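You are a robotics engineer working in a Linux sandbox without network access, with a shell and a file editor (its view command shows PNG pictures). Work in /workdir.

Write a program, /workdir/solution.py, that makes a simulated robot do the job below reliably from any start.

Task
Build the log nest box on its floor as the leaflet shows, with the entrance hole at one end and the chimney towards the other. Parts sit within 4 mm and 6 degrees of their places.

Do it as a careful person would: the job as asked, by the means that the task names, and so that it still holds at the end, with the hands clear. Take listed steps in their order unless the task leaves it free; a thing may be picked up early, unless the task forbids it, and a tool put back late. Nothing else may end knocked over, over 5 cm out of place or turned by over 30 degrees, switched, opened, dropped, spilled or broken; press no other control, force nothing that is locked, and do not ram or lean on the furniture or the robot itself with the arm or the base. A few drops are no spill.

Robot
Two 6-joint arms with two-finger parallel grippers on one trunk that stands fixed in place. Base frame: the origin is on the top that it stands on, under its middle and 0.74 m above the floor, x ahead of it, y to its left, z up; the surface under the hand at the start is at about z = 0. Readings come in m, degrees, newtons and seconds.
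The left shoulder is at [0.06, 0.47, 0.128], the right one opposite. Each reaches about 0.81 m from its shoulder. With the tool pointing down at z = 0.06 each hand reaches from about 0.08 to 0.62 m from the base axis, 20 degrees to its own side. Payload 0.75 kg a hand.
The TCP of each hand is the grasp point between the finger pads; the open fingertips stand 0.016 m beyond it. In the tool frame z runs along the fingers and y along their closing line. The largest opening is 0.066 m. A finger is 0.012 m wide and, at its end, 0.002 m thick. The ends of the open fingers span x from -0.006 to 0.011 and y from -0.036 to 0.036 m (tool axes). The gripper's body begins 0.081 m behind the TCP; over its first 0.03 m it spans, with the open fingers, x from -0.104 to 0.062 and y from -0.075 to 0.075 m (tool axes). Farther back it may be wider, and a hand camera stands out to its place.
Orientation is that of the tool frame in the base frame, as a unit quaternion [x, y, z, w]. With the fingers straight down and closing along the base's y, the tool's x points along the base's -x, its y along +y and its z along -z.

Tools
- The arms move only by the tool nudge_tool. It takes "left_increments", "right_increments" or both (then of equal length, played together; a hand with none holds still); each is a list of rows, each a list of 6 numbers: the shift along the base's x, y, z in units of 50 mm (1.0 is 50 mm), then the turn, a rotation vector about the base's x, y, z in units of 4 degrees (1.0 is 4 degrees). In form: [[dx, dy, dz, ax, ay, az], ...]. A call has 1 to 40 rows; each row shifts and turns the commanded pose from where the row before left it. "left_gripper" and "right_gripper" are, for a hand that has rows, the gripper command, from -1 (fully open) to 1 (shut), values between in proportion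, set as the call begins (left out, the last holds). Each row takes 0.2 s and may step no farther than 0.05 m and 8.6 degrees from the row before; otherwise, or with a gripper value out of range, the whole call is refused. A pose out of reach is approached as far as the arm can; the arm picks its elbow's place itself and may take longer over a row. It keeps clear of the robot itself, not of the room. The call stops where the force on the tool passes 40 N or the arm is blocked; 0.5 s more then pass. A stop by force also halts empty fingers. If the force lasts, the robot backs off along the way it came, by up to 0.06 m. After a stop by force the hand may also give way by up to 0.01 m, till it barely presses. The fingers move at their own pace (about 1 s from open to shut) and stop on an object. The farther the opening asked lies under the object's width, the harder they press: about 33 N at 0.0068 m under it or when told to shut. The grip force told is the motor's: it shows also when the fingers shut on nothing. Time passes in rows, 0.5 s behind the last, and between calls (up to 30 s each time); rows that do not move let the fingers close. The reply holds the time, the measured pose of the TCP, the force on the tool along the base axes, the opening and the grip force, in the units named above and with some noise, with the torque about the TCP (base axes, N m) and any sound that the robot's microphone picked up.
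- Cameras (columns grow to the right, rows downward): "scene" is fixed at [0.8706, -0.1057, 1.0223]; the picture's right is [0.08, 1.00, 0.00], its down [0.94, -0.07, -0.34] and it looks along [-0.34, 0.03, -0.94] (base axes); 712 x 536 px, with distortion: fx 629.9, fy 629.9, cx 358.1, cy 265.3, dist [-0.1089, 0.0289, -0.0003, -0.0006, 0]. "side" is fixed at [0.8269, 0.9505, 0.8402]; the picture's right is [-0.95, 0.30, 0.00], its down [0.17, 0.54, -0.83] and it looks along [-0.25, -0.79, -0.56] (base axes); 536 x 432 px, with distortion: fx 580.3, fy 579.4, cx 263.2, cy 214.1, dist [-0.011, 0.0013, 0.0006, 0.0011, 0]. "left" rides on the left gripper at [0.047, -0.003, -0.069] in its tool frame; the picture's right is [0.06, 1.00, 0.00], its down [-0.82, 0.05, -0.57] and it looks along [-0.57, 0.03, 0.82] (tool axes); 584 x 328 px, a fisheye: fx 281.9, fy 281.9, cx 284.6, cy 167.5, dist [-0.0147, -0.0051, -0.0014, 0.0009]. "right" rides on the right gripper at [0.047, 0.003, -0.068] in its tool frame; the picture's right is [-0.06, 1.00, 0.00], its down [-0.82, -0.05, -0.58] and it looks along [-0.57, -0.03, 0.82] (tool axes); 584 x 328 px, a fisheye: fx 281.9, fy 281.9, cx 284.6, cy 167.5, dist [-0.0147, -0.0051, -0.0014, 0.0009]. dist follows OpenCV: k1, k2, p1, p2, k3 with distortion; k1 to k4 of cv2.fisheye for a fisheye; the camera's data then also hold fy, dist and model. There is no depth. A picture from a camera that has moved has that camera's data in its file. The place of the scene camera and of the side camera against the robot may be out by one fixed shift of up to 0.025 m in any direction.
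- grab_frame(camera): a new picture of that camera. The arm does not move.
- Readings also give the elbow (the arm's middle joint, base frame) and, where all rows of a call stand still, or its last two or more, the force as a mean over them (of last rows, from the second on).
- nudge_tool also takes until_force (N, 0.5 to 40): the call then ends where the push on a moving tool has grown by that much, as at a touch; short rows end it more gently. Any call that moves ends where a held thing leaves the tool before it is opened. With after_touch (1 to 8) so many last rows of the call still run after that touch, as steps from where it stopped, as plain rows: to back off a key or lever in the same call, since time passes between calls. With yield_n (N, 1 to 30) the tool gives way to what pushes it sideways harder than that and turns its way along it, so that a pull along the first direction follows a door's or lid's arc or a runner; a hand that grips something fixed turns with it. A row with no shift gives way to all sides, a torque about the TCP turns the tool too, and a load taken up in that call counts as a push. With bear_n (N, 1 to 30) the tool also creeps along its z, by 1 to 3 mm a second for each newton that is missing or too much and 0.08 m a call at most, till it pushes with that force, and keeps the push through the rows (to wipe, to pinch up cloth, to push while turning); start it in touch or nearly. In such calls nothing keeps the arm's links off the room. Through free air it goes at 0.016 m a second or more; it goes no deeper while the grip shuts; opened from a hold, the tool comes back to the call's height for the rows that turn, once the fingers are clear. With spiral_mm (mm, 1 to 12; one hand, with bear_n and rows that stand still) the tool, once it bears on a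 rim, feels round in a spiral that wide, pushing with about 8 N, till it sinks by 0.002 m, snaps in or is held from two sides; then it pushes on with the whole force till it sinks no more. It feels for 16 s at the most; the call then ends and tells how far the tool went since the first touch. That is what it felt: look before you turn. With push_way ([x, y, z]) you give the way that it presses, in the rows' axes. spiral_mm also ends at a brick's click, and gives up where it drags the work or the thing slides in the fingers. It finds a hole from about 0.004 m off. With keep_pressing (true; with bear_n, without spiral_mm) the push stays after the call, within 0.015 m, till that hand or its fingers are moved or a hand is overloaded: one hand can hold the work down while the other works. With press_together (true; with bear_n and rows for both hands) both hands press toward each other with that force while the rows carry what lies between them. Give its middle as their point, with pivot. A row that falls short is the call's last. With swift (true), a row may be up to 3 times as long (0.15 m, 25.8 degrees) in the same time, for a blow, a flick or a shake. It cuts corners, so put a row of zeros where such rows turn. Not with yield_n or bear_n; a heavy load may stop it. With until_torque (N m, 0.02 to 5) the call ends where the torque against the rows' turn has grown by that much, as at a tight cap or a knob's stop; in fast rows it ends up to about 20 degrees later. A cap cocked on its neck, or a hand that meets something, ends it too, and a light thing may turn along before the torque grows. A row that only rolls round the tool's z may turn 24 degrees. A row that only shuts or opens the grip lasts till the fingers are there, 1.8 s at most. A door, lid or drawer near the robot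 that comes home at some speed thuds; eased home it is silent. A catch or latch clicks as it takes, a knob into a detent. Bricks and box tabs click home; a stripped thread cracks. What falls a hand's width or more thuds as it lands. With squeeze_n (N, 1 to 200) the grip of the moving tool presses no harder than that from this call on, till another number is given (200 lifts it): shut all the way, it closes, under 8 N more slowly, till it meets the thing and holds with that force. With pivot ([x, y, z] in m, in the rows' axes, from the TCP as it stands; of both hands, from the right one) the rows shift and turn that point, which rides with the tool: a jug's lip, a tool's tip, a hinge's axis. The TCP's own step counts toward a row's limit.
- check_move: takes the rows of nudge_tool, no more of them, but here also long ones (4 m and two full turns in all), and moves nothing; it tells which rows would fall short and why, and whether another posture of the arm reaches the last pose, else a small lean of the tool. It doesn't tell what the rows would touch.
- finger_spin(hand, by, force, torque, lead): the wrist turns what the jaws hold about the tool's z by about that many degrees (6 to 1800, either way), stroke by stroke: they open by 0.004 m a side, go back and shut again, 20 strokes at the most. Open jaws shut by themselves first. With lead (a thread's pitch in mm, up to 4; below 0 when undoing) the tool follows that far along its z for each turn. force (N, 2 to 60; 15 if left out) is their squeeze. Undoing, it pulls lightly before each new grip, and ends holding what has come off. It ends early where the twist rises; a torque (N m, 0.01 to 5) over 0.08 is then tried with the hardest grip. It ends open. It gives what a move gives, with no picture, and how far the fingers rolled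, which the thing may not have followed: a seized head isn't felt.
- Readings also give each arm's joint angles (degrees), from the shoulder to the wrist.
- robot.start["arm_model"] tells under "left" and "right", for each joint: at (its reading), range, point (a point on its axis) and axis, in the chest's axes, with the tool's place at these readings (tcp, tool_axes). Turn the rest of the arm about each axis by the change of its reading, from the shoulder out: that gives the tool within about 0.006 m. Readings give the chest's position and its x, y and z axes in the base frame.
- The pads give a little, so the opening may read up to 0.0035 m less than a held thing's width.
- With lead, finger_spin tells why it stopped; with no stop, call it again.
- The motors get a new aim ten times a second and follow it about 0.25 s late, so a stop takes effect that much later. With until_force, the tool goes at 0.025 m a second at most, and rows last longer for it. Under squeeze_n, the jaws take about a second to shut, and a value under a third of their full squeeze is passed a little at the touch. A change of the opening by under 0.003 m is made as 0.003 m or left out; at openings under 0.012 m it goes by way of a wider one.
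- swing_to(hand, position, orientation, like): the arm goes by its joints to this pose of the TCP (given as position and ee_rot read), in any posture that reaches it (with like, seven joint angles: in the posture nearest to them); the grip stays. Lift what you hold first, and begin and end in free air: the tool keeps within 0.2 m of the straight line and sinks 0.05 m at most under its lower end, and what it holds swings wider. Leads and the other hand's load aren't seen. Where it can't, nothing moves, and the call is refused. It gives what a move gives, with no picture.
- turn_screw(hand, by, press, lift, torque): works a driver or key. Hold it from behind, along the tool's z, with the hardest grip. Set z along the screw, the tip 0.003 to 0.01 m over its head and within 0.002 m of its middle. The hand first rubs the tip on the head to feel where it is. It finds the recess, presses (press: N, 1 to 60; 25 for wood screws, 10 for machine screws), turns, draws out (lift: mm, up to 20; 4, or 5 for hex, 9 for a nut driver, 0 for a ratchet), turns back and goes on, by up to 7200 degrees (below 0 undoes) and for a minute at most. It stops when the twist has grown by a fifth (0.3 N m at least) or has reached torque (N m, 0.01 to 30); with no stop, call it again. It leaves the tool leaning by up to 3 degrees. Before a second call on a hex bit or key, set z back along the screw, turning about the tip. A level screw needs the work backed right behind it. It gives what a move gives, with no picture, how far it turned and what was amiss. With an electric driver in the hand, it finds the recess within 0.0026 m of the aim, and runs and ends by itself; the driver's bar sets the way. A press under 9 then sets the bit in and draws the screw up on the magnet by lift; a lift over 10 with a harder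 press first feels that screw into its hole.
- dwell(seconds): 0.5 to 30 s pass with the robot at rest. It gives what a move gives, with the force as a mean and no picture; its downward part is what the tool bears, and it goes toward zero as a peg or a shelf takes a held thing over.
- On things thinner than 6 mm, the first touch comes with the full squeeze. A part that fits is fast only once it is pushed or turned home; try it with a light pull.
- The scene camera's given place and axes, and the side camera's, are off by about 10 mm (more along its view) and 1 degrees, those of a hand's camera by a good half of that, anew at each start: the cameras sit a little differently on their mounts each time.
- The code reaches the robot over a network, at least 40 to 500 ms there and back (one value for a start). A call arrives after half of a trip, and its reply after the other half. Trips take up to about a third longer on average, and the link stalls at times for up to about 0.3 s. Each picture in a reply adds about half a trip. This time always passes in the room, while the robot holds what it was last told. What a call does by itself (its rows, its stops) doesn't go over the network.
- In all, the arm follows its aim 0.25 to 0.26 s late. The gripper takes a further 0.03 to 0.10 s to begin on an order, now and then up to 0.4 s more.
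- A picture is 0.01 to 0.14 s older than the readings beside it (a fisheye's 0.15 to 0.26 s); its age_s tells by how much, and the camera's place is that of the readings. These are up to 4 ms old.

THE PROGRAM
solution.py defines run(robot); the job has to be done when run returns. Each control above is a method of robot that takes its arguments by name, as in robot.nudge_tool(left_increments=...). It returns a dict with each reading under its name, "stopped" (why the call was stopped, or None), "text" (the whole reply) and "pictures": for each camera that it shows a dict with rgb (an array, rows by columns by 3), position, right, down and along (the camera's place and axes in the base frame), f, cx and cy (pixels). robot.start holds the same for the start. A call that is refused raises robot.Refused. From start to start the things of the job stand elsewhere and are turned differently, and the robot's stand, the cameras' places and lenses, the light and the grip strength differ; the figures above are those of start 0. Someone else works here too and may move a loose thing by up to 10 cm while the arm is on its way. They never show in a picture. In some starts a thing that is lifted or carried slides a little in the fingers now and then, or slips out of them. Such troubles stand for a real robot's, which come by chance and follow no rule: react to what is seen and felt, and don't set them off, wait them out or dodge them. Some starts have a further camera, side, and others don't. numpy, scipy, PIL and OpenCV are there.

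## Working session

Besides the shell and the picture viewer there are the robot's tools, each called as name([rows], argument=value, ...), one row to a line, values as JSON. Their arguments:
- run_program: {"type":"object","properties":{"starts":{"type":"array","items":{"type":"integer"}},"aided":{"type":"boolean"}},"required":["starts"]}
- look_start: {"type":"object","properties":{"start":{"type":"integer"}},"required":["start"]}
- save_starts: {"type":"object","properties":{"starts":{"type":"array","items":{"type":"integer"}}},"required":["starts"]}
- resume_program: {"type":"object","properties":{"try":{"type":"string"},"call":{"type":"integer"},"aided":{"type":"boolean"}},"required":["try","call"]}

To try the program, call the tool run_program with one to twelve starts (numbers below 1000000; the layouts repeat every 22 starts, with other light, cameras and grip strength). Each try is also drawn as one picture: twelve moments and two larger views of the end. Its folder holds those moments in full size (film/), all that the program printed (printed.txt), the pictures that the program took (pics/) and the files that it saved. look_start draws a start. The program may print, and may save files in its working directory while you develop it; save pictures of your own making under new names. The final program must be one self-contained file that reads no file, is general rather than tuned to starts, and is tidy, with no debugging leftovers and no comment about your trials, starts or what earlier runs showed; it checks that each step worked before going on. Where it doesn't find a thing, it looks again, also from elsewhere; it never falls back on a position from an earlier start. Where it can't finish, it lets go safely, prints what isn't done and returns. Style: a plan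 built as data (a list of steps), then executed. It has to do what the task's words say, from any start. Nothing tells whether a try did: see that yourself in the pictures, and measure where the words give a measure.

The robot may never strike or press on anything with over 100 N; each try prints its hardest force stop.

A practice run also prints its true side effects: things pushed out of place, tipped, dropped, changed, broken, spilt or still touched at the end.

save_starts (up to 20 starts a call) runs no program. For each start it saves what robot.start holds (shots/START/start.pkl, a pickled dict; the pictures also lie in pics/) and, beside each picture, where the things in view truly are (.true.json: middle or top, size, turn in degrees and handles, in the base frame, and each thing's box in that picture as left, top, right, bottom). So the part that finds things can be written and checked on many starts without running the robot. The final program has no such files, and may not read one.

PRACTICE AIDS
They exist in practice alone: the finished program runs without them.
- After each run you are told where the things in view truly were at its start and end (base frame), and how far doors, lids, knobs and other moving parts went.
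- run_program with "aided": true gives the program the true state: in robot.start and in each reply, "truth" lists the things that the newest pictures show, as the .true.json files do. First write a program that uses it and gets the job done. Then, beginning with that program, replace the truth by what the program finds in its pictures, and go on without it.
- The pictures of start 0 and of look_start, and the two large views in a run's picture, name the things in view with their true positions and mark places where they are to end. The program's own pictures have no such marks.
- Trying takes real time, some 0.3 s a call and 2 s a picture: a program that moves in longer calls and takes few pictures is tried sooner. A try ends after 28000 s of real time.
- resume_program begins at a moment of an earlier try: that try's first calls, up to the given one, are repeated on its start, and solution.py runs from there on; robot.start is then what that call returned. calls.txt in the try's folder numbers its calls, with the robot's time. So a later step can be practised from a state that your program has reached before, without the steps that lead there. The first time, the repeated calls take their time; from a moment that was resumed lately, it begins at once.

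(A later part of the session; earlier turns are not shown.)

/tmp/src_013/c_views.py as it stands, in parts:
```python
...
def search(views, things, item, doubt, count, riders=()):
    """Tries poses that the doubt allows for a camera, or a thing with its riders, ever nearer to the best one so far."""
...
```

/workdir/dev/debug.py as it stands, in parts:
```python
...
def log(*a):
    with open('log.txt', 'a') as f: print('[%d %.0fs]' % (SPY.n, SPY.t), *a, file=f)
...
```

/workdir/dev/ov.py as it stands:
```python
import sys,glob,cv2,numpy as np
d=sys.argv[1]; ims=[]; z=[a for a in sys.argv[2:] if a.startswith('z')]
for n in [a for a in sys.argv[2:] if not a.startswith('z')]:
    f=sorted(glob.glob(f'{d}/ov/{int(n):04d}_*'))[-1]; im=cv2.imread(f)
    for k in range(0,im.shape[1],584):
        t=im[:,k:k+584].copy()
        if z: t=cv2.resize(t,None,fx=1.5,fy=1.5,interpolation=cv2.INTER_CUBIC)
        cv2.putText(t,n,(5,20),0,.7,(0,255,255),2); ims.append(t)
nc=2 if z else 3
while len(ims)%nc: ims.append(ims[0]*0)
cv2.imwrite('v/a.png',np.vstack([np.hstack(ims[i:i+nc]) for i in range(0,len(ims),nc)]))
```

```bash
cd /workdir && python3 dev/ov.py runs/013_start16 449 451 462 && cp v/a.png v/b.png && python3 dev/ov.py runs/013_start42 28 30 38 && python3 -c "
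import cv2,numpy as np
cv2.imwrite('v/a.png',np.vstack([cv2.imread('v/b.png'),cv2.imread('v/a.png')]))" && echo ok; grep '^\[' runs/013_start16/log.txt | awk -F'[][ ]' '$2>=457 && $2<=476' | sed -E 's/ +/ /g' | cut -c1-150
```

```text
[457 842s] move r 2 [ 98.7 68.1 -61.9 -2.8 -17.1 54.3] err [-0.04 -0.12 0.25 -0.04 -0.51 0.04]
[458 842s] look r 206/218 d[ 2.4 0.2 -1. 0.1 -0.3 -0. ] 0.2s
[459 844s] move r 1 [ 0. 2.4 0. 1.1 0.9 -0.2] err [ 0.05 0.18 0.13 -0.16 0.2 0.23]
[460 844s] look r 166/194 d[ 0.4 0.1 -0.2 0.1 -0.1 0. ] POOR floor 0/18 w0.14 0.2s
[461 846s] move r 1 [ 0.4 0. 0. -0.7 -0.3 0.4] err [-0.09 0.24 -1.25 0.13 0.9 -0. ]
[462 846s] look r 187/215 d[ 0.3 -0.1 -0.3 0.1 -0. -0. ] POOR floor 2/18 w0.24 0.3s
[463 850s] move r 2 [ 0. 2.4 0. 0.5 -0. -0.3] err [-0. 0.45 -0.54 0.02 0.34 -0.01]
[464 852s] move r 2 [ 0. -0.2 0. -0. 0.1 -0. ] err [ 0.01 -0.07 -0.73 -0.06 0.35 0. ]
[464 852s] TROUBLE the fingers met something on their way to the ridge pole
[464 852s] > recover
[465 854s] move r 1 [ 0. -4.9 0. 0. 0. 0. ] err [ 0. 0.45 -1.8 0.26 0.87 -0.04]
[465 854s] > park left 
[465 854s] > park right 
[466 862s] move r 2 [-99.2 -69.1 66.5 2.2 13.5 -54.4] err [ 0.2 0.04 0.19 -0.01 -0.11 0.02]
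[467 862s] glance scene
[467 862s] === STEP 9 ridge pole [ 0. 0. 157.5]
[467 862s] > take right ridge pole 
[468 872s] move r 2 [100.1 66.1 -56.8 -13.1 -24.8 59.9] err [ 0.17 -0.34 0.32 0.16 -0.62 0.26]
[469 872s] look r 128/140 d[ 0.7 -0. -1. 0. -0.2 -0. ] 0.2s
[470 875s] move r 1 [ 0. 2.7 0. -0.4 0.3 0.1] err [ 0. 0.1 -0.19 0.24 -0. -0.18]
[471 875s] look r 133/151 d[ 0.6 0.2 -0.2 0.1 -0.1 0. ] 0.1s
[472 878s] move r 2 [ 0. 2.2 0. 0.3 0.3 -0. ] err [ 0.01 -0.21 0.65 0.05 -0.26 -0.12]
[473 879s] opening r 0.0 -> 15.0
[474 882s] move r 1 [ 0. -4.4 0. 0. 0. 0. ] err [-0.03 -0.74 0.57 0.01 -0.49 0.1 ]
[475 882s] look r 139/168 d[ 0. -0.3 -0.1 0. 0. -0. ] load 98/114 g[ 0.2 0.1 -3.1 -0.9 0.4 -0.3] 0.2s
[475 882s] > set_in right ridge pole 
[475 882s] > watch right 
[476 887s] move l 1 [-57.7 27.6 -10.3 -79.8 -14.8 -82.1] err [ 0.1 -0.02 0.72 -0.06 0.24 0.62]Traceback (most recent call last):
  File "/workdir/dev/ov.py", line 4, in <module>
    f=sorted(glob.glob(f'{d}/ov/{int(n):04d}_*'))[-1]; im=cv2.imread(f)
      ~~~~~~~~~~~~~~~~~~~~~~~~~~~~~~~~~~~~~~~~~~~^^^^
IndexError: list index out of range
```

```bash
cd /workdir && show(){ echo "--- $1 $2-$3"; grep '^\[' runs/013_start$1/log.txt | awk -F'[][ ]' -v a=$2 -v b=$3 '$2>=a && $2<=b' | grep -v "${4:-  move}" | sed -E 's/ +/ /g; s/ [0-9.]+s$//' | cut -c1-130; }; show 42 365 369 zzz; show 42 274 275 zzz; show 4 160 162 zzz; python3 - <<'E'
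import re,glob,numpy as np
for d in sorted(glob.glob('/workdir/runs/01[23]_*')):
    o=[]
    for l in open(d+'/log.txt'):
        m=re.search(r'^\[(\d+).*load (\d+)/(\d+) g\[(.*?)\]',l)
        if m:
            g=np.array(m[4].split(),float)
            if np.abs(g[:3]).max()>3.2 or np.abs(g[3:]).max()>5: o.append('%s:%s'%(m[1],np.round(g).astype(int).tolist()))
    print(d[-11:],*o)
E
```

```text
--- 42 365-369
[365 626s] opening r 0.0 -> 20.9
[366 628s] move r 1 [ 0. -5.4 0. 0. 0. 0. ] err [-0. -0.39 0.4 -0.14 -0.25 -0.04]
[367 628s] look r 248/286 d[-0.1 0.4 -0.1 0.2 0. 0. ] load 127/129 g[ 0.1 -0.1 0.6 0.3 -0.4 0.1]
[367 628s] > set_in right log 
[367 628s] > watch right 
[368 630s] move l 1 [ 3.2 -10.2 22.2 -2.1 -11.3 5.8] err [-0.03 0.07 -1.15 0.34 0.53 -0.44]
[369 632s] STOPPED stopped in row 5 (right hand): the held thing left the tool; the commanded pose is now the measured one time: 6
[369 632s] TROUBLE the right arm was stopped: stopped in row 5 (right hand): the held thing left the tool; the commanded pose is n
[369 632s] > recover
[369 632s] > lose log
--- 42 274-275
[274 455s] opening r 0.0 -> 20.9
[275 457s] STOPPED stopped in row 7 (right hand): the held thing left the tool; the commanded pose is now the measured one time: 4
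[275 457s] TROUBLE the right arm was stopped: stopped in row 7 (right hand): the held thing left the tool; the commanded pose is n
[275 457s] > recover
[275 457s] > lose log
--- 4 160-162
[160 307s] move r 2 [ 0. 3.6 0. 0. -0.3 -0.3] err [ 0.01 -0.1 0. -0.02 -0.16 -0.04]
[161 308s] opening r 0.0 -> 21.1
[162 311s] STOPPED stopped in row 7 (right hand): the held thing left the tool; the commanded pose is now the measured one time: 3
[162 311s] TROUBLE the right arm was stopped: stopped in row 7 (right hand): the held thing left the tool; the commanded pose is n
[162 311s] > recover
[162 311s] > lose log
/012_start0 528:[1, 0, -1, 0, 6, 0] 552:[1, 0, -1, 0, 5, 0]
012_start12
012_start20
/012_start3
013_start11 527:[0, 0, 0, 1, 6, 0]
013_start16 513:[0, 0, 0, -1, 5, 0]
013_start25
013_start34 529:[1, 0, 4, 0, 1, 0]
/013_start4 115:[-7, 2, 5, -1, 0, -3] 446:[3, 0, 0, 0, 4, 0]
013_start42 294:[-4, 0, 2, 0, 3, 0]
/013_start6 493:[-1, 0, 0, 0, -6, 0] 511:[-2, 0, 0, 0, -6, 0]
/013_start9
```

```bash
cd /workdir && python3 - <<'E'
import cv2,numpy as np
ims=[]
for s in 25,34,4,6,9,16:
    im=cv2.imread(f'runs/013_start{s}/film.png'); t=im[600:1000,40:600]
    t=cv2.resize(t[60:280,150:420],None,fx=2,fy=2,interpolation=cv2.INTER_CUBIC)
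    f=cv2.imread(sorted(__import__('glob').glob(f'runs/013_start{s}/pics/*scene.png'),key=lambda f:int(f.split('/')[-1].split('_')[0]))[-1])
    t=cv2.resize(f[110:330,250:490],None,fx=2.4,fy=2.4,interpolation=cv2.INTER_CUBIC); cv2.putText(t,str(s),(5,25),0,.9,(0,255,255),2); ims.append(t)
cv2.imwrite('v/a.png',np.vstack([np.hstack(ims[:3]),np.hstack(ims[3:])]))
E
```

```text
(no output)
```

```bash
cd /workdir && wc -l src/*.py && cat src/a_geometry.py src/b_shapes.py
```

```text
   94 src/a_geometry.py
  182 src/b_shapes.py
  264 src/c_views.py
  137 src/d_finding.py
  258 src/e_arm.py
  354 src/f_bench.py
  229 src/g_routes.py
  391 src/h_job.py
 1909 total
import collections
import copy
import itertools
from dataclasses import dataclass, replace

import cv2
import numpy as np
from scipy.linalg import block_diag, eigh
from scipy.spatial import ConvexHull
from scipy.spatial.transform import Rotation

MM = 0.001
DEG = np.pi / 180


# ---------------------------------------------------------------- rigid poses (4 x 4 matrices)

def pose(position=(0, 0, 0), rotation=None):
    T = np.eye(4)
    T[:3, 3] = position
    if rotation is not None:
        T[:3, :3] = rotation
    return T


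def turn(axis, degrees):
    """The pose that turns about the x, y or z axis."""
    i, j = {"x": (1, 2), "y": (2, 0), "z": (0, 1)}[axis]
    c, s = np.cos(degrees * DEG), np.sin(degrees * DEG)
    T = np.eye(4)
    T[i, i], T[i, j], T[j, i], T[j, j] = c, -s, s, c
    return T


def shift(x=0.0, y=0.0, z=0.0):
    return pose((x, y, z))


def inverse(T):
    return pose(-T[:3, :3].T @ T[:3, 3], T[:3, :3].T)


def apply(T, points):
    return points @ T[:3, :3].T + T[:3, 3]


def unit(v):
    return v / np.maximum(np.linalg.norm(v, axis=-1, keepdims=True), 1e-12)


def moved(T, step):
    """T after a shift and a turn about its own origin, both given in the base axes."""
    return pose(T[:3, 3] + step[:3], cv2.Rodrigues(np.array(step[3:], float))[0] @ T[:3, :3])


def gap(T, origin):
    """The step for which moved(origin, step) is T."""
    rotation = Rotation.from_matrix(T[:3, :3] @ origin[:3, :3].T).as_rotvec()
    return np.concatenate([T[:3, 3] - origin[:3, 3], rotation])


def distance(T, other):
    """Metres and degrees between two poses."""
    step = gap(T, other)
    return np.linalg.norm(step[:3]), np.linalg.norm(step[3:]) / DEG


def heading(T):
    return np.arctan2(T[1, 0], T[0, 0]) / DEG


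def cross_matrix(v):
    return np.array([[0, -v[2], v[1]], [v[2], 0, -v[0]], [-v[1], v[0], 0]])


def spread(mm, degrees, axes=np.eye(3)):
    """The covariance of a pose with these standard deviations along and about the axes."""
    scale = block_diag(axes, axes) * np.concatenate([np.ones(3) * mm * MM, np.ones(3) * degrees * DEG])
    return scale @ scale.T


def carried(lever):
    """Turns a small step of a body about one point into its step about the point that lies a lever away."""
    A = np.eye(6)
    A[:3, 3:] = -cross_matrix(lever)
    return A


def motions(centre, steps):
    """A stack of poses, one for each step about the centre."""
    stack = np.tile(np.eye(4), (len(steps), 1, 1))
    stack[:, :3, :3] = Rotation.from_rotvec(steps[:, 3:]).as_matrix()
    stack[:, :3, 3] = centre - stack[:, :3, :3] @ centre + steps[:, :3]
    return stack


# ---------------------------------------------------------------- what the things look like (mm)

RED, WHITE, PLANK, BOARD, PINE, SLATE, STONE, BLACK, FINGER, ANY, HIDDEN = range(11)

# For each colour: log(R/G) and log(B/G), their spreads, and the range of G.
TINTS = np.array([
    (0.76, -0.11, 0.16, 0.10, 15, 130), (0.04, -0.04, 0.06, 0.06, 120, 400),
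    (0.16, -0.165, 0.04, 0.06, 80, 190), (0.24, -0.19, 0.05, 0.06, 35, 120),
    (0.18, -0.32, 0.07, 0.07, 130, 400), (0.02, 0.02, 0.05, 0.05, 25, 110),
    (0.08, -0.07, 0.045, 0.05, 100, 200), (0.12, -0.12, 0.15, 0.15, 0, 60),
    (0.03, -0.03, 0.10, 0.10, 12, 100), (0, 0, 9, 9, 0, 400), (0, 0, 9, 9, 0, 400)])
BOARD_RGB = np.array([104.0, 81.0, 66.3])


def block(x0, x1, y0, y1, z0, z1):
    return np.array(list(itertools.product((x0, x1), (y0, y1), (z0, z1))), float)


def prism(outline, axis, *stations):
    """An outline, drawn in the two other axes, repeated at the stations along one axis."""
    return np.array([np.insert(np.array(corner, float), axis, at) for corner in outline for at in stations])


def octagon(half_width, half_height, chamfer):
    corners = (half_width, half_height - chamfer), (half_width - chamfer, half_height)
    return [(a * i, b * j) for a, b in corners for i in (-1, 1) for j in (-1, 1)]


def circle(u, v, radius):
    return [(u + radius * np.cos(a), v + radius * np.sin(a)) for a in np.arange(16) * np.pi / 8]


def mirrored(pieces, axis):
    return [(colour, corners * np.where(np.arange(3) == axis, -1, 1)) for colour, corners in pieces]


def paired(pieces, axis):
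    return pieces + mirrored(pieces, axis)


class Shape:
    """A rigid body of coloured convex pieces, with points along its edges and over its skin."""

    def __init__(self, pieces):
        planes, samples, skin = [], [], []
        for _, corners in pieces:
            hull = ConvexHull(corners * MM)
            faces = hull.equations
            planes.append(faces[np.unique(np.round(faces * (1, 1, 1, 100), 4) + 0.0, axis=0, return_index=True)[1]])
            for face, (triangle, neighbours) in enumerate(zip(hull.points[hull.simplices], hull.neighbors)):
                skin.append(self.cover(*triangle))
                for k, other in enumerate(neighbours):
                    if other > face and faces[face, :3] @ faces[other, :3] < 0.999:
                        samples.append(self.trace(*np.delete(triangle, k, 0), faces[face, :3], faces[other, :3]))
        most = max(map(len, planes))
        self.planes = np.array([np.vstack([p] + [p[:1]] * (most - len(p))) for p in planes])
        axes = np.vstack([np.eye(3), -np.eye(3)])
        self.bounds = np.hstack([self.planes, [np.column_stack([axes, -(corners * MM @ axes.T).max(0)]) for _, corners in pieces]])
        self.colours = np.array([colour for colour, _ in pieces])
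        self.points, self.tangents, self.front, self.back, rest = np.hsplit(np.vstack(samples), 5)
        self.count, self.inset = rest[:, 0].astype(int), rest[:, 1]
        skin = np.vstack([corners * MM for _, corners in pieces] + skin)
        self.low, self.high = skin.min(0), skin.max(0)
        cell = np.median(self.high - self.low) / 8 + 2 * MM
        self.skin = skin[np.unique(np.round(skin / cell), axis=0, return_index=True)[1]]
        self.corners = block(*np.column_stack([self.low, self.high]).ravel())

    @staticmethod
    def trace(a, b, front, back):
        length = np.linalg.norm(b - a)
        count = np.arange(max(1, int(length / MM)))
        share = (count + 0.5) / len(count)
        same = np.tile(np.concatenate([unit(b - a), front, back]), (len(count), 1))
        return np.column_stack([a + share[:, None] * (b - a), same, count + 1, np.minimum(share, 1 - share) * length, share])

    @staticmethod
    def cover(a, b, c):
        steps = np.linspace(0, 1, min(40, 2 + int(max(np.linalg.norm(b - a), np.linalg.norm(c - a)) / (4 * MM))))
        u, v = (w.ravel() for w in np.meshgrid(steps, steps))
        return (a + u[:, None] * (b - a) + v[:, None] * (c - a))[u + v < 1.001]

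    def cast(self, origin, rays):
        """The rays that come near the body, how far each goes to hit it, and the colour there."""
        with np.errstate(divide="ignore", invalid="ignore"):
            a, b = (self.low - origin) / rays, (self.high - origin) / rays
            near = np.flatnonzero(np.maximum(np.minimum(a, b).max(1), 0) <= np.maximum(a, b).min(1))
            slope = (rays[near] @ self.planes[..., :3].reshape(-1, 3).T).reshape(len(near), *self.planes.shape[:2])
            way = -(self.planes[..., :3] @ origin + self.planes[..., 3]) / slope
        enter, leave = np.where(slope <= 0, way, -np.inf).max(2), np.where(slope > 0, way, np.inf).min(2)
        enter = np.where((enter < leave) & (enter > 0), enter, np.inf)
        return near, enter.min(1), self.colours[enter.argmin(1)]

    def clearance(self, points, most):
        """How near the points come to the body (below zero: inside it)."""
        points = points[((points > self.low - most) & (points < self.high + most)).all(1)]
        beyond = points @ self.bounds[..., :3].reshape(-1, 3).T + self.bounds[..., 3].ravel()
        return beyond.reshape(len(points), *self.bounds.shape[:2]).max(2).min(initial=most)


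def make_shapes():
    section, end = octagon(10.8, 10.7, 2.9), octagon(10.1, 10.0, 2.5)
    log = [(RED, np.vstack([prism(section, 0, -43, 43), prism(end, 0, -44, 44)]))] + paired([
        (RED, block(43, 68, -10.8, 10.8, -6.3, 6.3)),
        (WHITE, np.vstack([prism(section, 0, 68, 82.3), prism(end, 0, 83)]))], 0)
    sills = paired([(colour, corners + (0, 56, 18)) for colour, corners in log], 1)
    gable = [(RED, block(-44, 44, -10.8, 10.8, 0, 5.5)), (RED, block(-9.2, 9.2, -10.8, 10.8, 5.5, 59.5))] + paired([
        (RED, prism([(9.2, 5.5), (83, 5.5), (83, 23.7), (9.2, 76.6)], 1, -10.8, 10.8)),
        (WHITE, block(68, 83, -10.8, 10.8, 0, 5.5))], 0)
    ring = [(WHITE, prism(circle(0, 33.4, 19.7), 1, -11.2, 11.2)), (ANY, prism(circle(0, 33.4, 13.5), 1, -11.3, 11.3))]
    finger = [(FINGER, np.array([(8.2, 0, 16), (-2.4, 0, 16), (18.3, 6, -52), (20.7, 32.7, -52), (-27, 6.8, -52), (-27, 24, -52)])),
              (HIDDEN, prism(circle(15, -51, 12.5), 1, 10, 28)), (HIDDEN, block(-24, 19, 8, 28, -80, -50))]
    return {kind: Shape(pieces) for kind, pieces in {
        "board": [(BOARD, block(-169, 169, -439, 439, 0, 12))],
        "leaflet": [(WHITE, prism([(-2, 3), (-167, 240), (-168, 239), (-3, 2.5)], 1, -215, 215)),
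                    (HIDDEN, prism([(-16, 0), (-167, 215), (-190, 0)], 1, -195, 195))],
        "floor": [(PLANK, block(-93.4, 93.4, -93.4, 93.4, 0, 17.6))] + sills,
        "log": log,
        "plain gable": gable,
        "entrance gable": gable + ring,
        "ridge pole": [(PINE, block(-69, 69, -7.6, 7.6, -7.6, 7.6))] + paired([(PINE, block(69, 77.3, -11.3, 11.3, -7.6, 7.6))], 0),
        "roof": [(WHITE, block(-90, 90, -14, 14, 69.8, 93.3)), (PINE, block(35.1, 45.3, -5.1, 5.1, 93.3, 112.1))] + paired([
            (SLATE, prism([(0, 66.8), (90.4, 0), (94.5, 5.5), (4.1, 72.3)], 0, -89.8, 89.8))], 1),
        "chimney": [(STONE, block(-12.7, 12.7, -12.7, 12.7, -18.3, 18.3)), (BLACK, block(-5.2, 5.2, -5.2, 5.2, -18.4, 18.4))],
        "finger": finger,
        "other finger": mirrored(finger, 1),
        "palm": [(HIDDEN, corners) for corners in (
            block(-26, 26, -77, 77, -105, -71), block(42, 64, -12, 12, -92, -72),
            block(-106, -58, -23, 23, -140, -92), prism(circle(0, 0, 36), 2, -235, -105))],
        "table": [(ANY, block(-200, 900, -1000, 1000, -50, 0))],
        "base": [(HIDDEN, prism(circle(0, 0, 105), 2, -128, -100)), (HIDDEN, prism(circle(0, 0, 75), 2, -100, 30))],
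        "upper arm": [(HIDDEN, np.vstack([block(-22, 22, -25, 25, -20, 0), block(-80, 22, -25, 25, 285, 325)])),
                      (HIDDEN, block(-50, 25, -48, 48, 270, 330))],
        "forearm": [(HIDDEN, block(-22, 22, -28, 28, 0, 320)), (HIDDEN, block(-30, 30, -40, 40, 160, 320))],
    }.items()}


SHAPES = make_shapes()


@dataclass(eq=False)
class Thing:
    kind: str
    T: np.ndarray
    doubt: np.ndarray = None

    @property
    def shape(self):
        return SHAPES[self.kind]

    @property
    def middle(self):
        return apply(self.T, (self.shape.low + self.shape.high) / 2)


def gripper(T, width):
    return [Thing("finger", T @ shift(y=width / 2)), Thing("other finger", T @ shift(y=-width / 2)), Thing("palm", T)]


def cast(things, origin, rays):
    """Depth, colour and number of the thing that each ray meets first. The table has the number -1."""
    with np.errstate(divide="ignore"):
        depth = np.where(rays[:, 2] < 0, -origin[2] / rays[:, 2], np.inf)
    colour, owner = np.full(len(rays), ANY), np.full(len(rays), -1)
    for number, thing in enumerate(things):
        R = thing.T[:3, :3]
        near, way, tint = thing.shape.cast((origin - thing.T[:3, 3]) @ R, rays @ R)
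        first = way < depth[near]
        depth[near[first]], colour[near[first]], owner[near[first]] = way[first], tint[first], number
    return depth, colour, owner


def clearance(these, those, most=40 * MM):
    """How near these things come to those, up to the most that matters. Below zero they overlap."""
    boxes = [[apply(thing.T, thing.shape.corners) for thing in group] for group in (these, those)]
    for (a, box), (b, other) in itertools.product(zip(these, boxes[0]), zip(those, boxes[1])):
        if most > 0 and (box.max(0) + most > other.min(0)).all() and (other.max(0) + most > box.min(0)).all():
            T = inverse(b.T) @ a.T
            most = b.shape.clearance(apply(T, a.shape.skin), most)
            most = a.shape.clearance(apply(inverse(T), b.shape.skin), most)
    return most
```

```bash
cd /workdir && cat src/c_views.py
```

```text
# ---------------------------------------------------------------- pictures, and fitting poses to them

def likeness(rgb, colour):
    """From 0 to 1: how well pixels suit a colour."""
    red, green, blue = np.moveaxis(np.log(rgb + 4), -1, 0)
    a, b, spread_a, spread_b, dark, light = np.moveaxis(TINTS[colour], -1, 0)
    beyond = np.maximum(0, np.maximum(np.log(dark + 4) - green, green - np.log(light + 4)))
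    misfit = ((red - green - a) / spread_a) ** 2 + ((blue - green - b) / spread_b) ** 2 + (beyond / 0.15) ** 2
    return (1 / (1 + misfit / 6) ** 2).astype(np.float32)


def sample(image, pixels):
    where = pixels.reshape(pixels.shape[0], -1, 2).astype(np.float32)
    values = cv2.remap(image, where, None, cv2.INTER_LINEAR, borderMode=cv2.BORDER_REPLICATE)
    return values.reshape(pixels.shape[:-1] + image.shape[2:])


def camera_pose(picture):
    axes = np.column_stack([picture["right"], picture["down"], picture["along"]])
    return pose(picture["position"], Rotation.from_matrix(axes).as_matrix())


class Outline:
    """Points where a picture should show a border between two colours."""

    def __init__(self, **columns):
        self.__dict__.update(columns)

    def keep(self, chosen):
        return Outline(**{name: column[chosen] for name, column in self.__dict__.items()})


class View:
    """A picture with its lens, the camera's pose in the room, and the robot's parts that are in the way."""

    def __init__(self, picture, balance=1.0):
        self.image = (picture["rgb"] * balance).astype(np.float32)
        self.size = np.array(self.image.shape[1::-1])
        self.focal = np.array([picture["f"], picture.get("fy", picture["f"])])
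        self.centre = np.array([picture["cx"], picture["cy"]])
        self.fisheye = picture.get("model") == "fisheye"
        self.lens = np.array(picture.get("dist", np.zeros(5)), float)
        self.T = camera_pose(picture)
        self.riding, self.screens, self.maps = [], [], {}

    def map(self, colour, blur=1.2):
        if (colour, blur) not in self.maps:
            self.maps[colour, blur] = cv2.GaussianBlur(likeness(self.image, colour), (0, 0), blur)
        return self.maps[colour, blur]

    def project(self, local):
        x, y, z = np.moveaxis(local, -1, 0)
        k = self.lens
        if self.fisheye:
            radius = np.maximum(np.hypot(x, y), 1e-9)
            angle = np.arctan2(radius, z)
            scale = angle * np.polyval([*k[3::-1], 1], angle ** 2) / radius
            return np.stack([x * scale, y * scale], -1) * self.focal + self.centre
        x, y = x / np.maximum(z, MM), y / np.maximum(z, MM)
        r2 = np.minimum(x * x + y * y, 1.0)
        scale = 1 + r2 * (k[0] + r2 * (k[1] + r2 * k[4]))
        flat = [x * scale + 2 * k[2] * x * y + k[3] * (r2 + 2 * x * x), y * scale + k[2] * (r2 + 2 * y * y) + 2 * k[3] * x * y]
        return np.stack(flat, -1) * self.focal + self.centre

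    def pixels(self, points):
        return self.project(apply(inverse(self.T), points))

    def holds(self, pixels):
        inside = ((pixels > 3) & (pixels < self.size - 4)).all(-1)
        return inside & (np.linalg.norm(pixels - self.centre, axis=-1) < 275) if self.fisheye else inside

    def rays(self, pixels):
        matrix = np.array([[self.focal[0], 0, self.centre[0]], [0, self.focal[1], self.centre[1]], [0, 0, 1]])
        undistort = cv2.fisheye.undistortPoints if self.fisheye else cv2.undistortPoints
        flat = undistort(np.array(pixels, float).reshape(-1, 1, 2), matrix, self.lens).reshape(-1, 2)
        return unit(np.column_stack([flat, np.ones(len(flat))])) @ self.T[:3, :3].T

    def cast(self, things, rays):
        in_the_way = self.screens + [Thing(thing.kind, self.T @ thing.T) for thing in self.riding]
        return cast(things + in_the_way, self.T[:3, 3], rays)

    def render(self, things, low, high, stride):
        """A grid of pixels, and the colour and the number of the thing that each should show."""
        pixels = np.stack(np.meshgrid(*map(np.arange, low, high, (stride, stride))), -1)
        _, colour, owner = self.cast(things, self.rays(pixels))
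        return pixels, np.where(self.holds(pixels), colour.reshape(pixels.shape[:2]), HIDDEN), owner.reshape(pixels.shape[:2])

    def outline(self, things, spacing=5, subjects=None, blind=(FINGER, HIDDEN)):
        eye, pixel = self.T[:3, 3], 1 / self.focal[0]
        parts = []
        for thing in subjects or things:
            shape, number = thing.shape, things.index(thing)
            towards = apply(inverse(thing.T), eye) - shape.points
            size = np.linalg.norm(towards, axis=1) * pixel
            stride = np.maximum(1, np.round(spacing * size / MM)).astype(int)
            k = np.flatnonzero(((shape.count + stride // 2) % stride == 0) & (shape.inset > 1.2 * size))
            k = k[((towards[k] * shape.front[k]).sum(1) > 0) | ((towards[k] * shape.back[k]).sum(1) > 0)]
            parts.append((apply(thing.T, shape.points[k]), shape.tangents[k] @ thing.T[:3, :3].T, np.full(len(k), number)))
        point, tangent, owner = map(np.concatenate, zip(*parts))
        ray = unit(point - eye)
        line = Outline(point=point, tangent=tangent, owner=owner, ray=ray, depth=np.linalg.norm(point - eye, axis=1),
                       pixel=self.pixels(point), side=unit(np.cross(ray, tangent)) * pixel)
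        line = line.keep(self.holds(line.pixel) & (ray @ self.T[:3, 2] > 0.3))

        def beside(step):
            found = self.cast(things, np.vstack([line.ray - step * line.side, line.ray + step * line.side]))
            return [column.reshape(2, -1) for column in found]

        depth, (line.before, line.after), owner = beside(0.02)
        in_shadow = (owner[0] != owner[1]) & (depth.max(0) < line.depth + 1.2 * MM)
        line = line.keep((depth.min(0) > line.depth - 0.7 * MM) & (line.before != line.after) & ~in_shadow
                         & ~np.isin(line.before, blind) & ~np.isin(line.after, blind))
        _, (before, after), _ = beside(2.5)
        line = line.keep((before == line.before) & (after == line.after))
        along = unit(self.pixels(line.point + 1e-5 * line.tangent) - line.pixel)
        normal = along[:, ::-1] * (-1, 1)
        stretch = ((self.pixels(line.point + 0.01 * line.side * line.depth[:, None]) - line.pixel) * normal).sum(1) / 0.01
        line.normal = normal * np.sign(stretch)[:, None]
        line.pull = line.side * (np.abs(stretch) / line.depth / pixel ** 2)[:, None]
        return line

    def measure(self, line, reach):
        """How many pixels beside each point its border truly lies, and how far to trust that."""
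        if not len(line.pixel):
            return np.zeros(0), np.zeros(0)
        steps = np.arange(-reach - 3, reach + 4)
        across = line.pixel[:, None] + steps[:, None] * line.normal[:, None]
        along = line.normal[:, None, ::-1] * (1, -1)
        profile = sum(sample(self.image, across + k * along) for k in (-1, 0, 1)) / 3
        before, after = (profile[:, :-6] + profile[:, 1:-5]) / 2, (profile[:, 5:-1] + profile[:, 6:]) / 2
        suits = 1.0
        for rgb, own, other in (before, line.before[:, None], line.after[:, None]), (after, line.after[:, None], line.before[:, None]):
            suits = suits * np.where(own == ANY, 1 - 0.9 * likeness(rgb, other), likeness(rgb, own))
        change = unit(after - before)
        slope = profile[:, 2:] - profile[:, :-2]
        early, here, late = ((slope[:, k:k + 2 * reach + 1] * change).sum(2) for k in (1, 2, 3))
        score = np.sqrt(suits) * np.minimum(here / 40, 1) * ((here >= early) & (here > late) & (suits > 0.02))
        score = score * np.exp(-0.5 * (steps[3:-3] / (reach + 1)) ** 2)
        row, best = np.arange(len(score)), score.argmax(1)
        window = (profile[row[:, None], best[:, None] + np.arange(7)] * change[row, best][:, None]).sum(2)
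        rise = np.maximum(np.diff(window, axis=1), 0) ** 2
        offset = best - reach + rise @ (np.arange(6) - 2.5) / (rise.sum(1) + 1e-6)
        return offset, np.minimum(1, 2.5 * score[row, best]) * (score[row, best] > 0.06)


@dataclass
class Tie:
    """What is known beforehand: the item's pose is near offset, taken from the base's pose if there is a base."""
    item: object
    offset: np.ndarray
    doubt: np.ndarray
    base: object = None

    def rows(self, columns):
        J = np.zeros((6, 6 * len(columns)))
        J[:, columns[self.item]] = np.eye(6)
        expected = self.offset if self.base is None else self.base.T @ self.offset
        if self.base in columns:
            J[:, columns[self.base]] = -np.eye(6)
            J[:3, columns[self.base]][:, 3:] = cross_matrix(expected[:3, 3] - self.base.T[:3, 3])
        scale = np.linalg.inv(np.linalg.cholesky(self.doubt))
        return scale @ J, scale @ gap(expected, self.item.T)


class Support:
    """How well a fit is borne out: by what share of the outline, in all and for the worst way of sliding."""

    def __init__(self, normals, found, doubt):
        self.expected, self.found, self.doubt = len(found), found.sum(), doubt
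        self.share = self.found / (self.expected + 2)
        self.weakest = eigh(*(part.T @ part + 3 * np.eye(3) for part in (normals[found], normals)), eigvals_only=True)[0]
        self.good = self.found >= 8 and self.share > 0.4 and self.weakest > 0.3
        self.poor = self.expected >= 15 and (self.share < 0.33 or self.weakest < 0.22)


def edge_rows(view, things, line, columns):
    """How the outline moves in the picture when the camera or a thing moves."""
    J = np.zeros((len(line.pixel), 6 * len(columns)))
    for item, own, sign in [(view, slice(None), -1)] + [(thing, line.owner == n, 1) for n, thing in enumerate(things)]:
        if item in columns:
            J[own, columns[item]] = sign * np.hstack([line.pull[own], np.cross(line.point[own] - item.T[:3, 3], line.pull[own])])
    return J


def solve(J, offset, trust, prior, wanted, reach):
    """The step that suits most of the measured offsets, its covariance, and which offsets it suits."""
    step = np.zeros(J.shape[1])
    for tolerance in reach, reach / 2, max(reach / 4, 0.5), max(reach / 4, 0.5):
        weighted = J.T * (trust / (1 + ((offset - J @ step) / tolerance) ** 2))
        doubt = np.linalg.inv(weighted @ J + prior.T @ prior)
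        step = doubt @ (weighted @ offset + prior.T @ wanted)
    return step, doubt, (trust > 0) & (np.abs(offset - J @ step) < 1.2)


def fit(views, things, ties, reaches, subjects=None):
    """Moves the tied cameras and things until their outlines lie on the borders in the pictures."""
    columns = {tie.item: slice(6 * n, 6 * n + 6) for n, tie in enumerate(ties)}
    for reach in reaches:
        lines = [view.outline(things, 5 if reach < 6 else 8, subjects) for view in views]
        offset, trust = map(np.concatenate, zip(*(view.measure(line, reach) for view, line in zip(views, lines))))
        J = np.vstack([edge_rows(view, things, line, columns) for view, line in zip(views, lines)])
        prior, wanted = map(np.concatenate, zip(*(tie.rows(columns) for tie in ties)))
        step, doubt, found = solve(J, offset, trust, prior, wanted, reach)
        for item, column in columns.items():
            item.T = moved(item.T, step[column])
    owner = np.concatenate([line.owner for line in lines])
    source = np.repeat(np.arange(len(views)), [len(line.owner) for line in lines])
    normals = unit(np.vstack([line.pull for line in lines]))
    return {item: Support(normals[numbers == n], found[numbers == n], doubt[columns[item], columns[item]])
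            for group, numbers in ((things, owner), (views, source)) for n, item in enumerate(group) if item in columns}


def best_motion(views, lines, colours, stack, blur):
    """The motion of the outlines after which the colours suit their own sides best and the opposite ones least."""
    score = np.zeros(len(stack))
    for view, line in zip(views, lines):
        line = line.keep(np.isin(line.before, colours) | np.isin(line.after, colours))
        line = line.keep(slice(None, None, 1 + len(line.pixel) // 150))
        pixels = view.pixels(line.point @ stack[:, :3, :3].transpose(0, 2, 1) + stack[:, None, :3, 3])
        for colour in colours:
            inward = (1 + blur) * line.normal * (1.0 * (line.after == colour) - (line.before == colour))[:, None]
            own = inward.any(1)
            if own.any():
                inside, outside = (sample(view.map(colour, blur), pixels[:, own] + k * inward[own]) for k in (1, -1))
                score += (inside - outside).sum(1)
    return stack[score.argmax()]


def search(views, things, item, doubt, count, riders=()):
    """Tries poses that the doubt allows for a camera, or a thing with its riders, ever nearer to the best one so far."""
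    random = np.random.default_rng(0)
    for scale, blur, number in (1.3, 3, count), (0.45, 2, count // 4), (0.15, 1.2, count // 4):
        steps = random.normal(size=(number, 6)) @ np.linalg.cholesky(doubt).T * scale
        steps[0] = 0
        stack = motions(item.T[:3, 3], steps)
        if item in views:
            item.T = inverse(best_motion([item], [item.outline(things, 9)], [RED, PINE, SLATE], stack, blur)) @ item.T
        else:
            colours = [colour for colour in set(item.shape.colours) if colour < ANY]
            motion = best_motion(views, [view.outline(things, 5, [item, *riders]) for view in views], colours, stack, blur)
            for thing in item, *riders:
                thing.T = motion @ thing.T


def find_mount(shots, mount):
    """The camera's pose on its hand, from the fingers' outlines in pictures with known openings."""
    hand, views = shift(z=1), [view for view, _ in shots]

    def outlines(camera):
        for view, width in shots:
            view.T = camera
            yield view.outline(gripper(hand, width), 8, blind=(HIDDEN,))

    shifts = np.array(list(itertools.product(*[np.arange(-16, 17, 2) * MM] * 3, [0], [0], [0])))
    camera = inverse(best_motion(views, list(outlines(hand @ mount)), [FINGER], motions(np.zeros(3), shifts), 2)) @ hand @ mount
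    prior = np.linalg.inv(np.linalg.cholesky(spread(8, 0.7)))
    for reach in 6, 4, 3, 2, 2:
        lines = list(outlines(camera))
        offset, trust = map(np.concatenate, zip(*(view.measure(line, reach) for view, line in zip(views, lines))))
        J = np.vstack([edge_rows(view, [], line, {view: slice(6)}) for view, line in zip(views, lines)])
        camera = moved(camera, solve(J, offset, trust, prior, prior @ gap(hand @ mount, camera), reach)[0])
    return inverse(hand) @ camera
```

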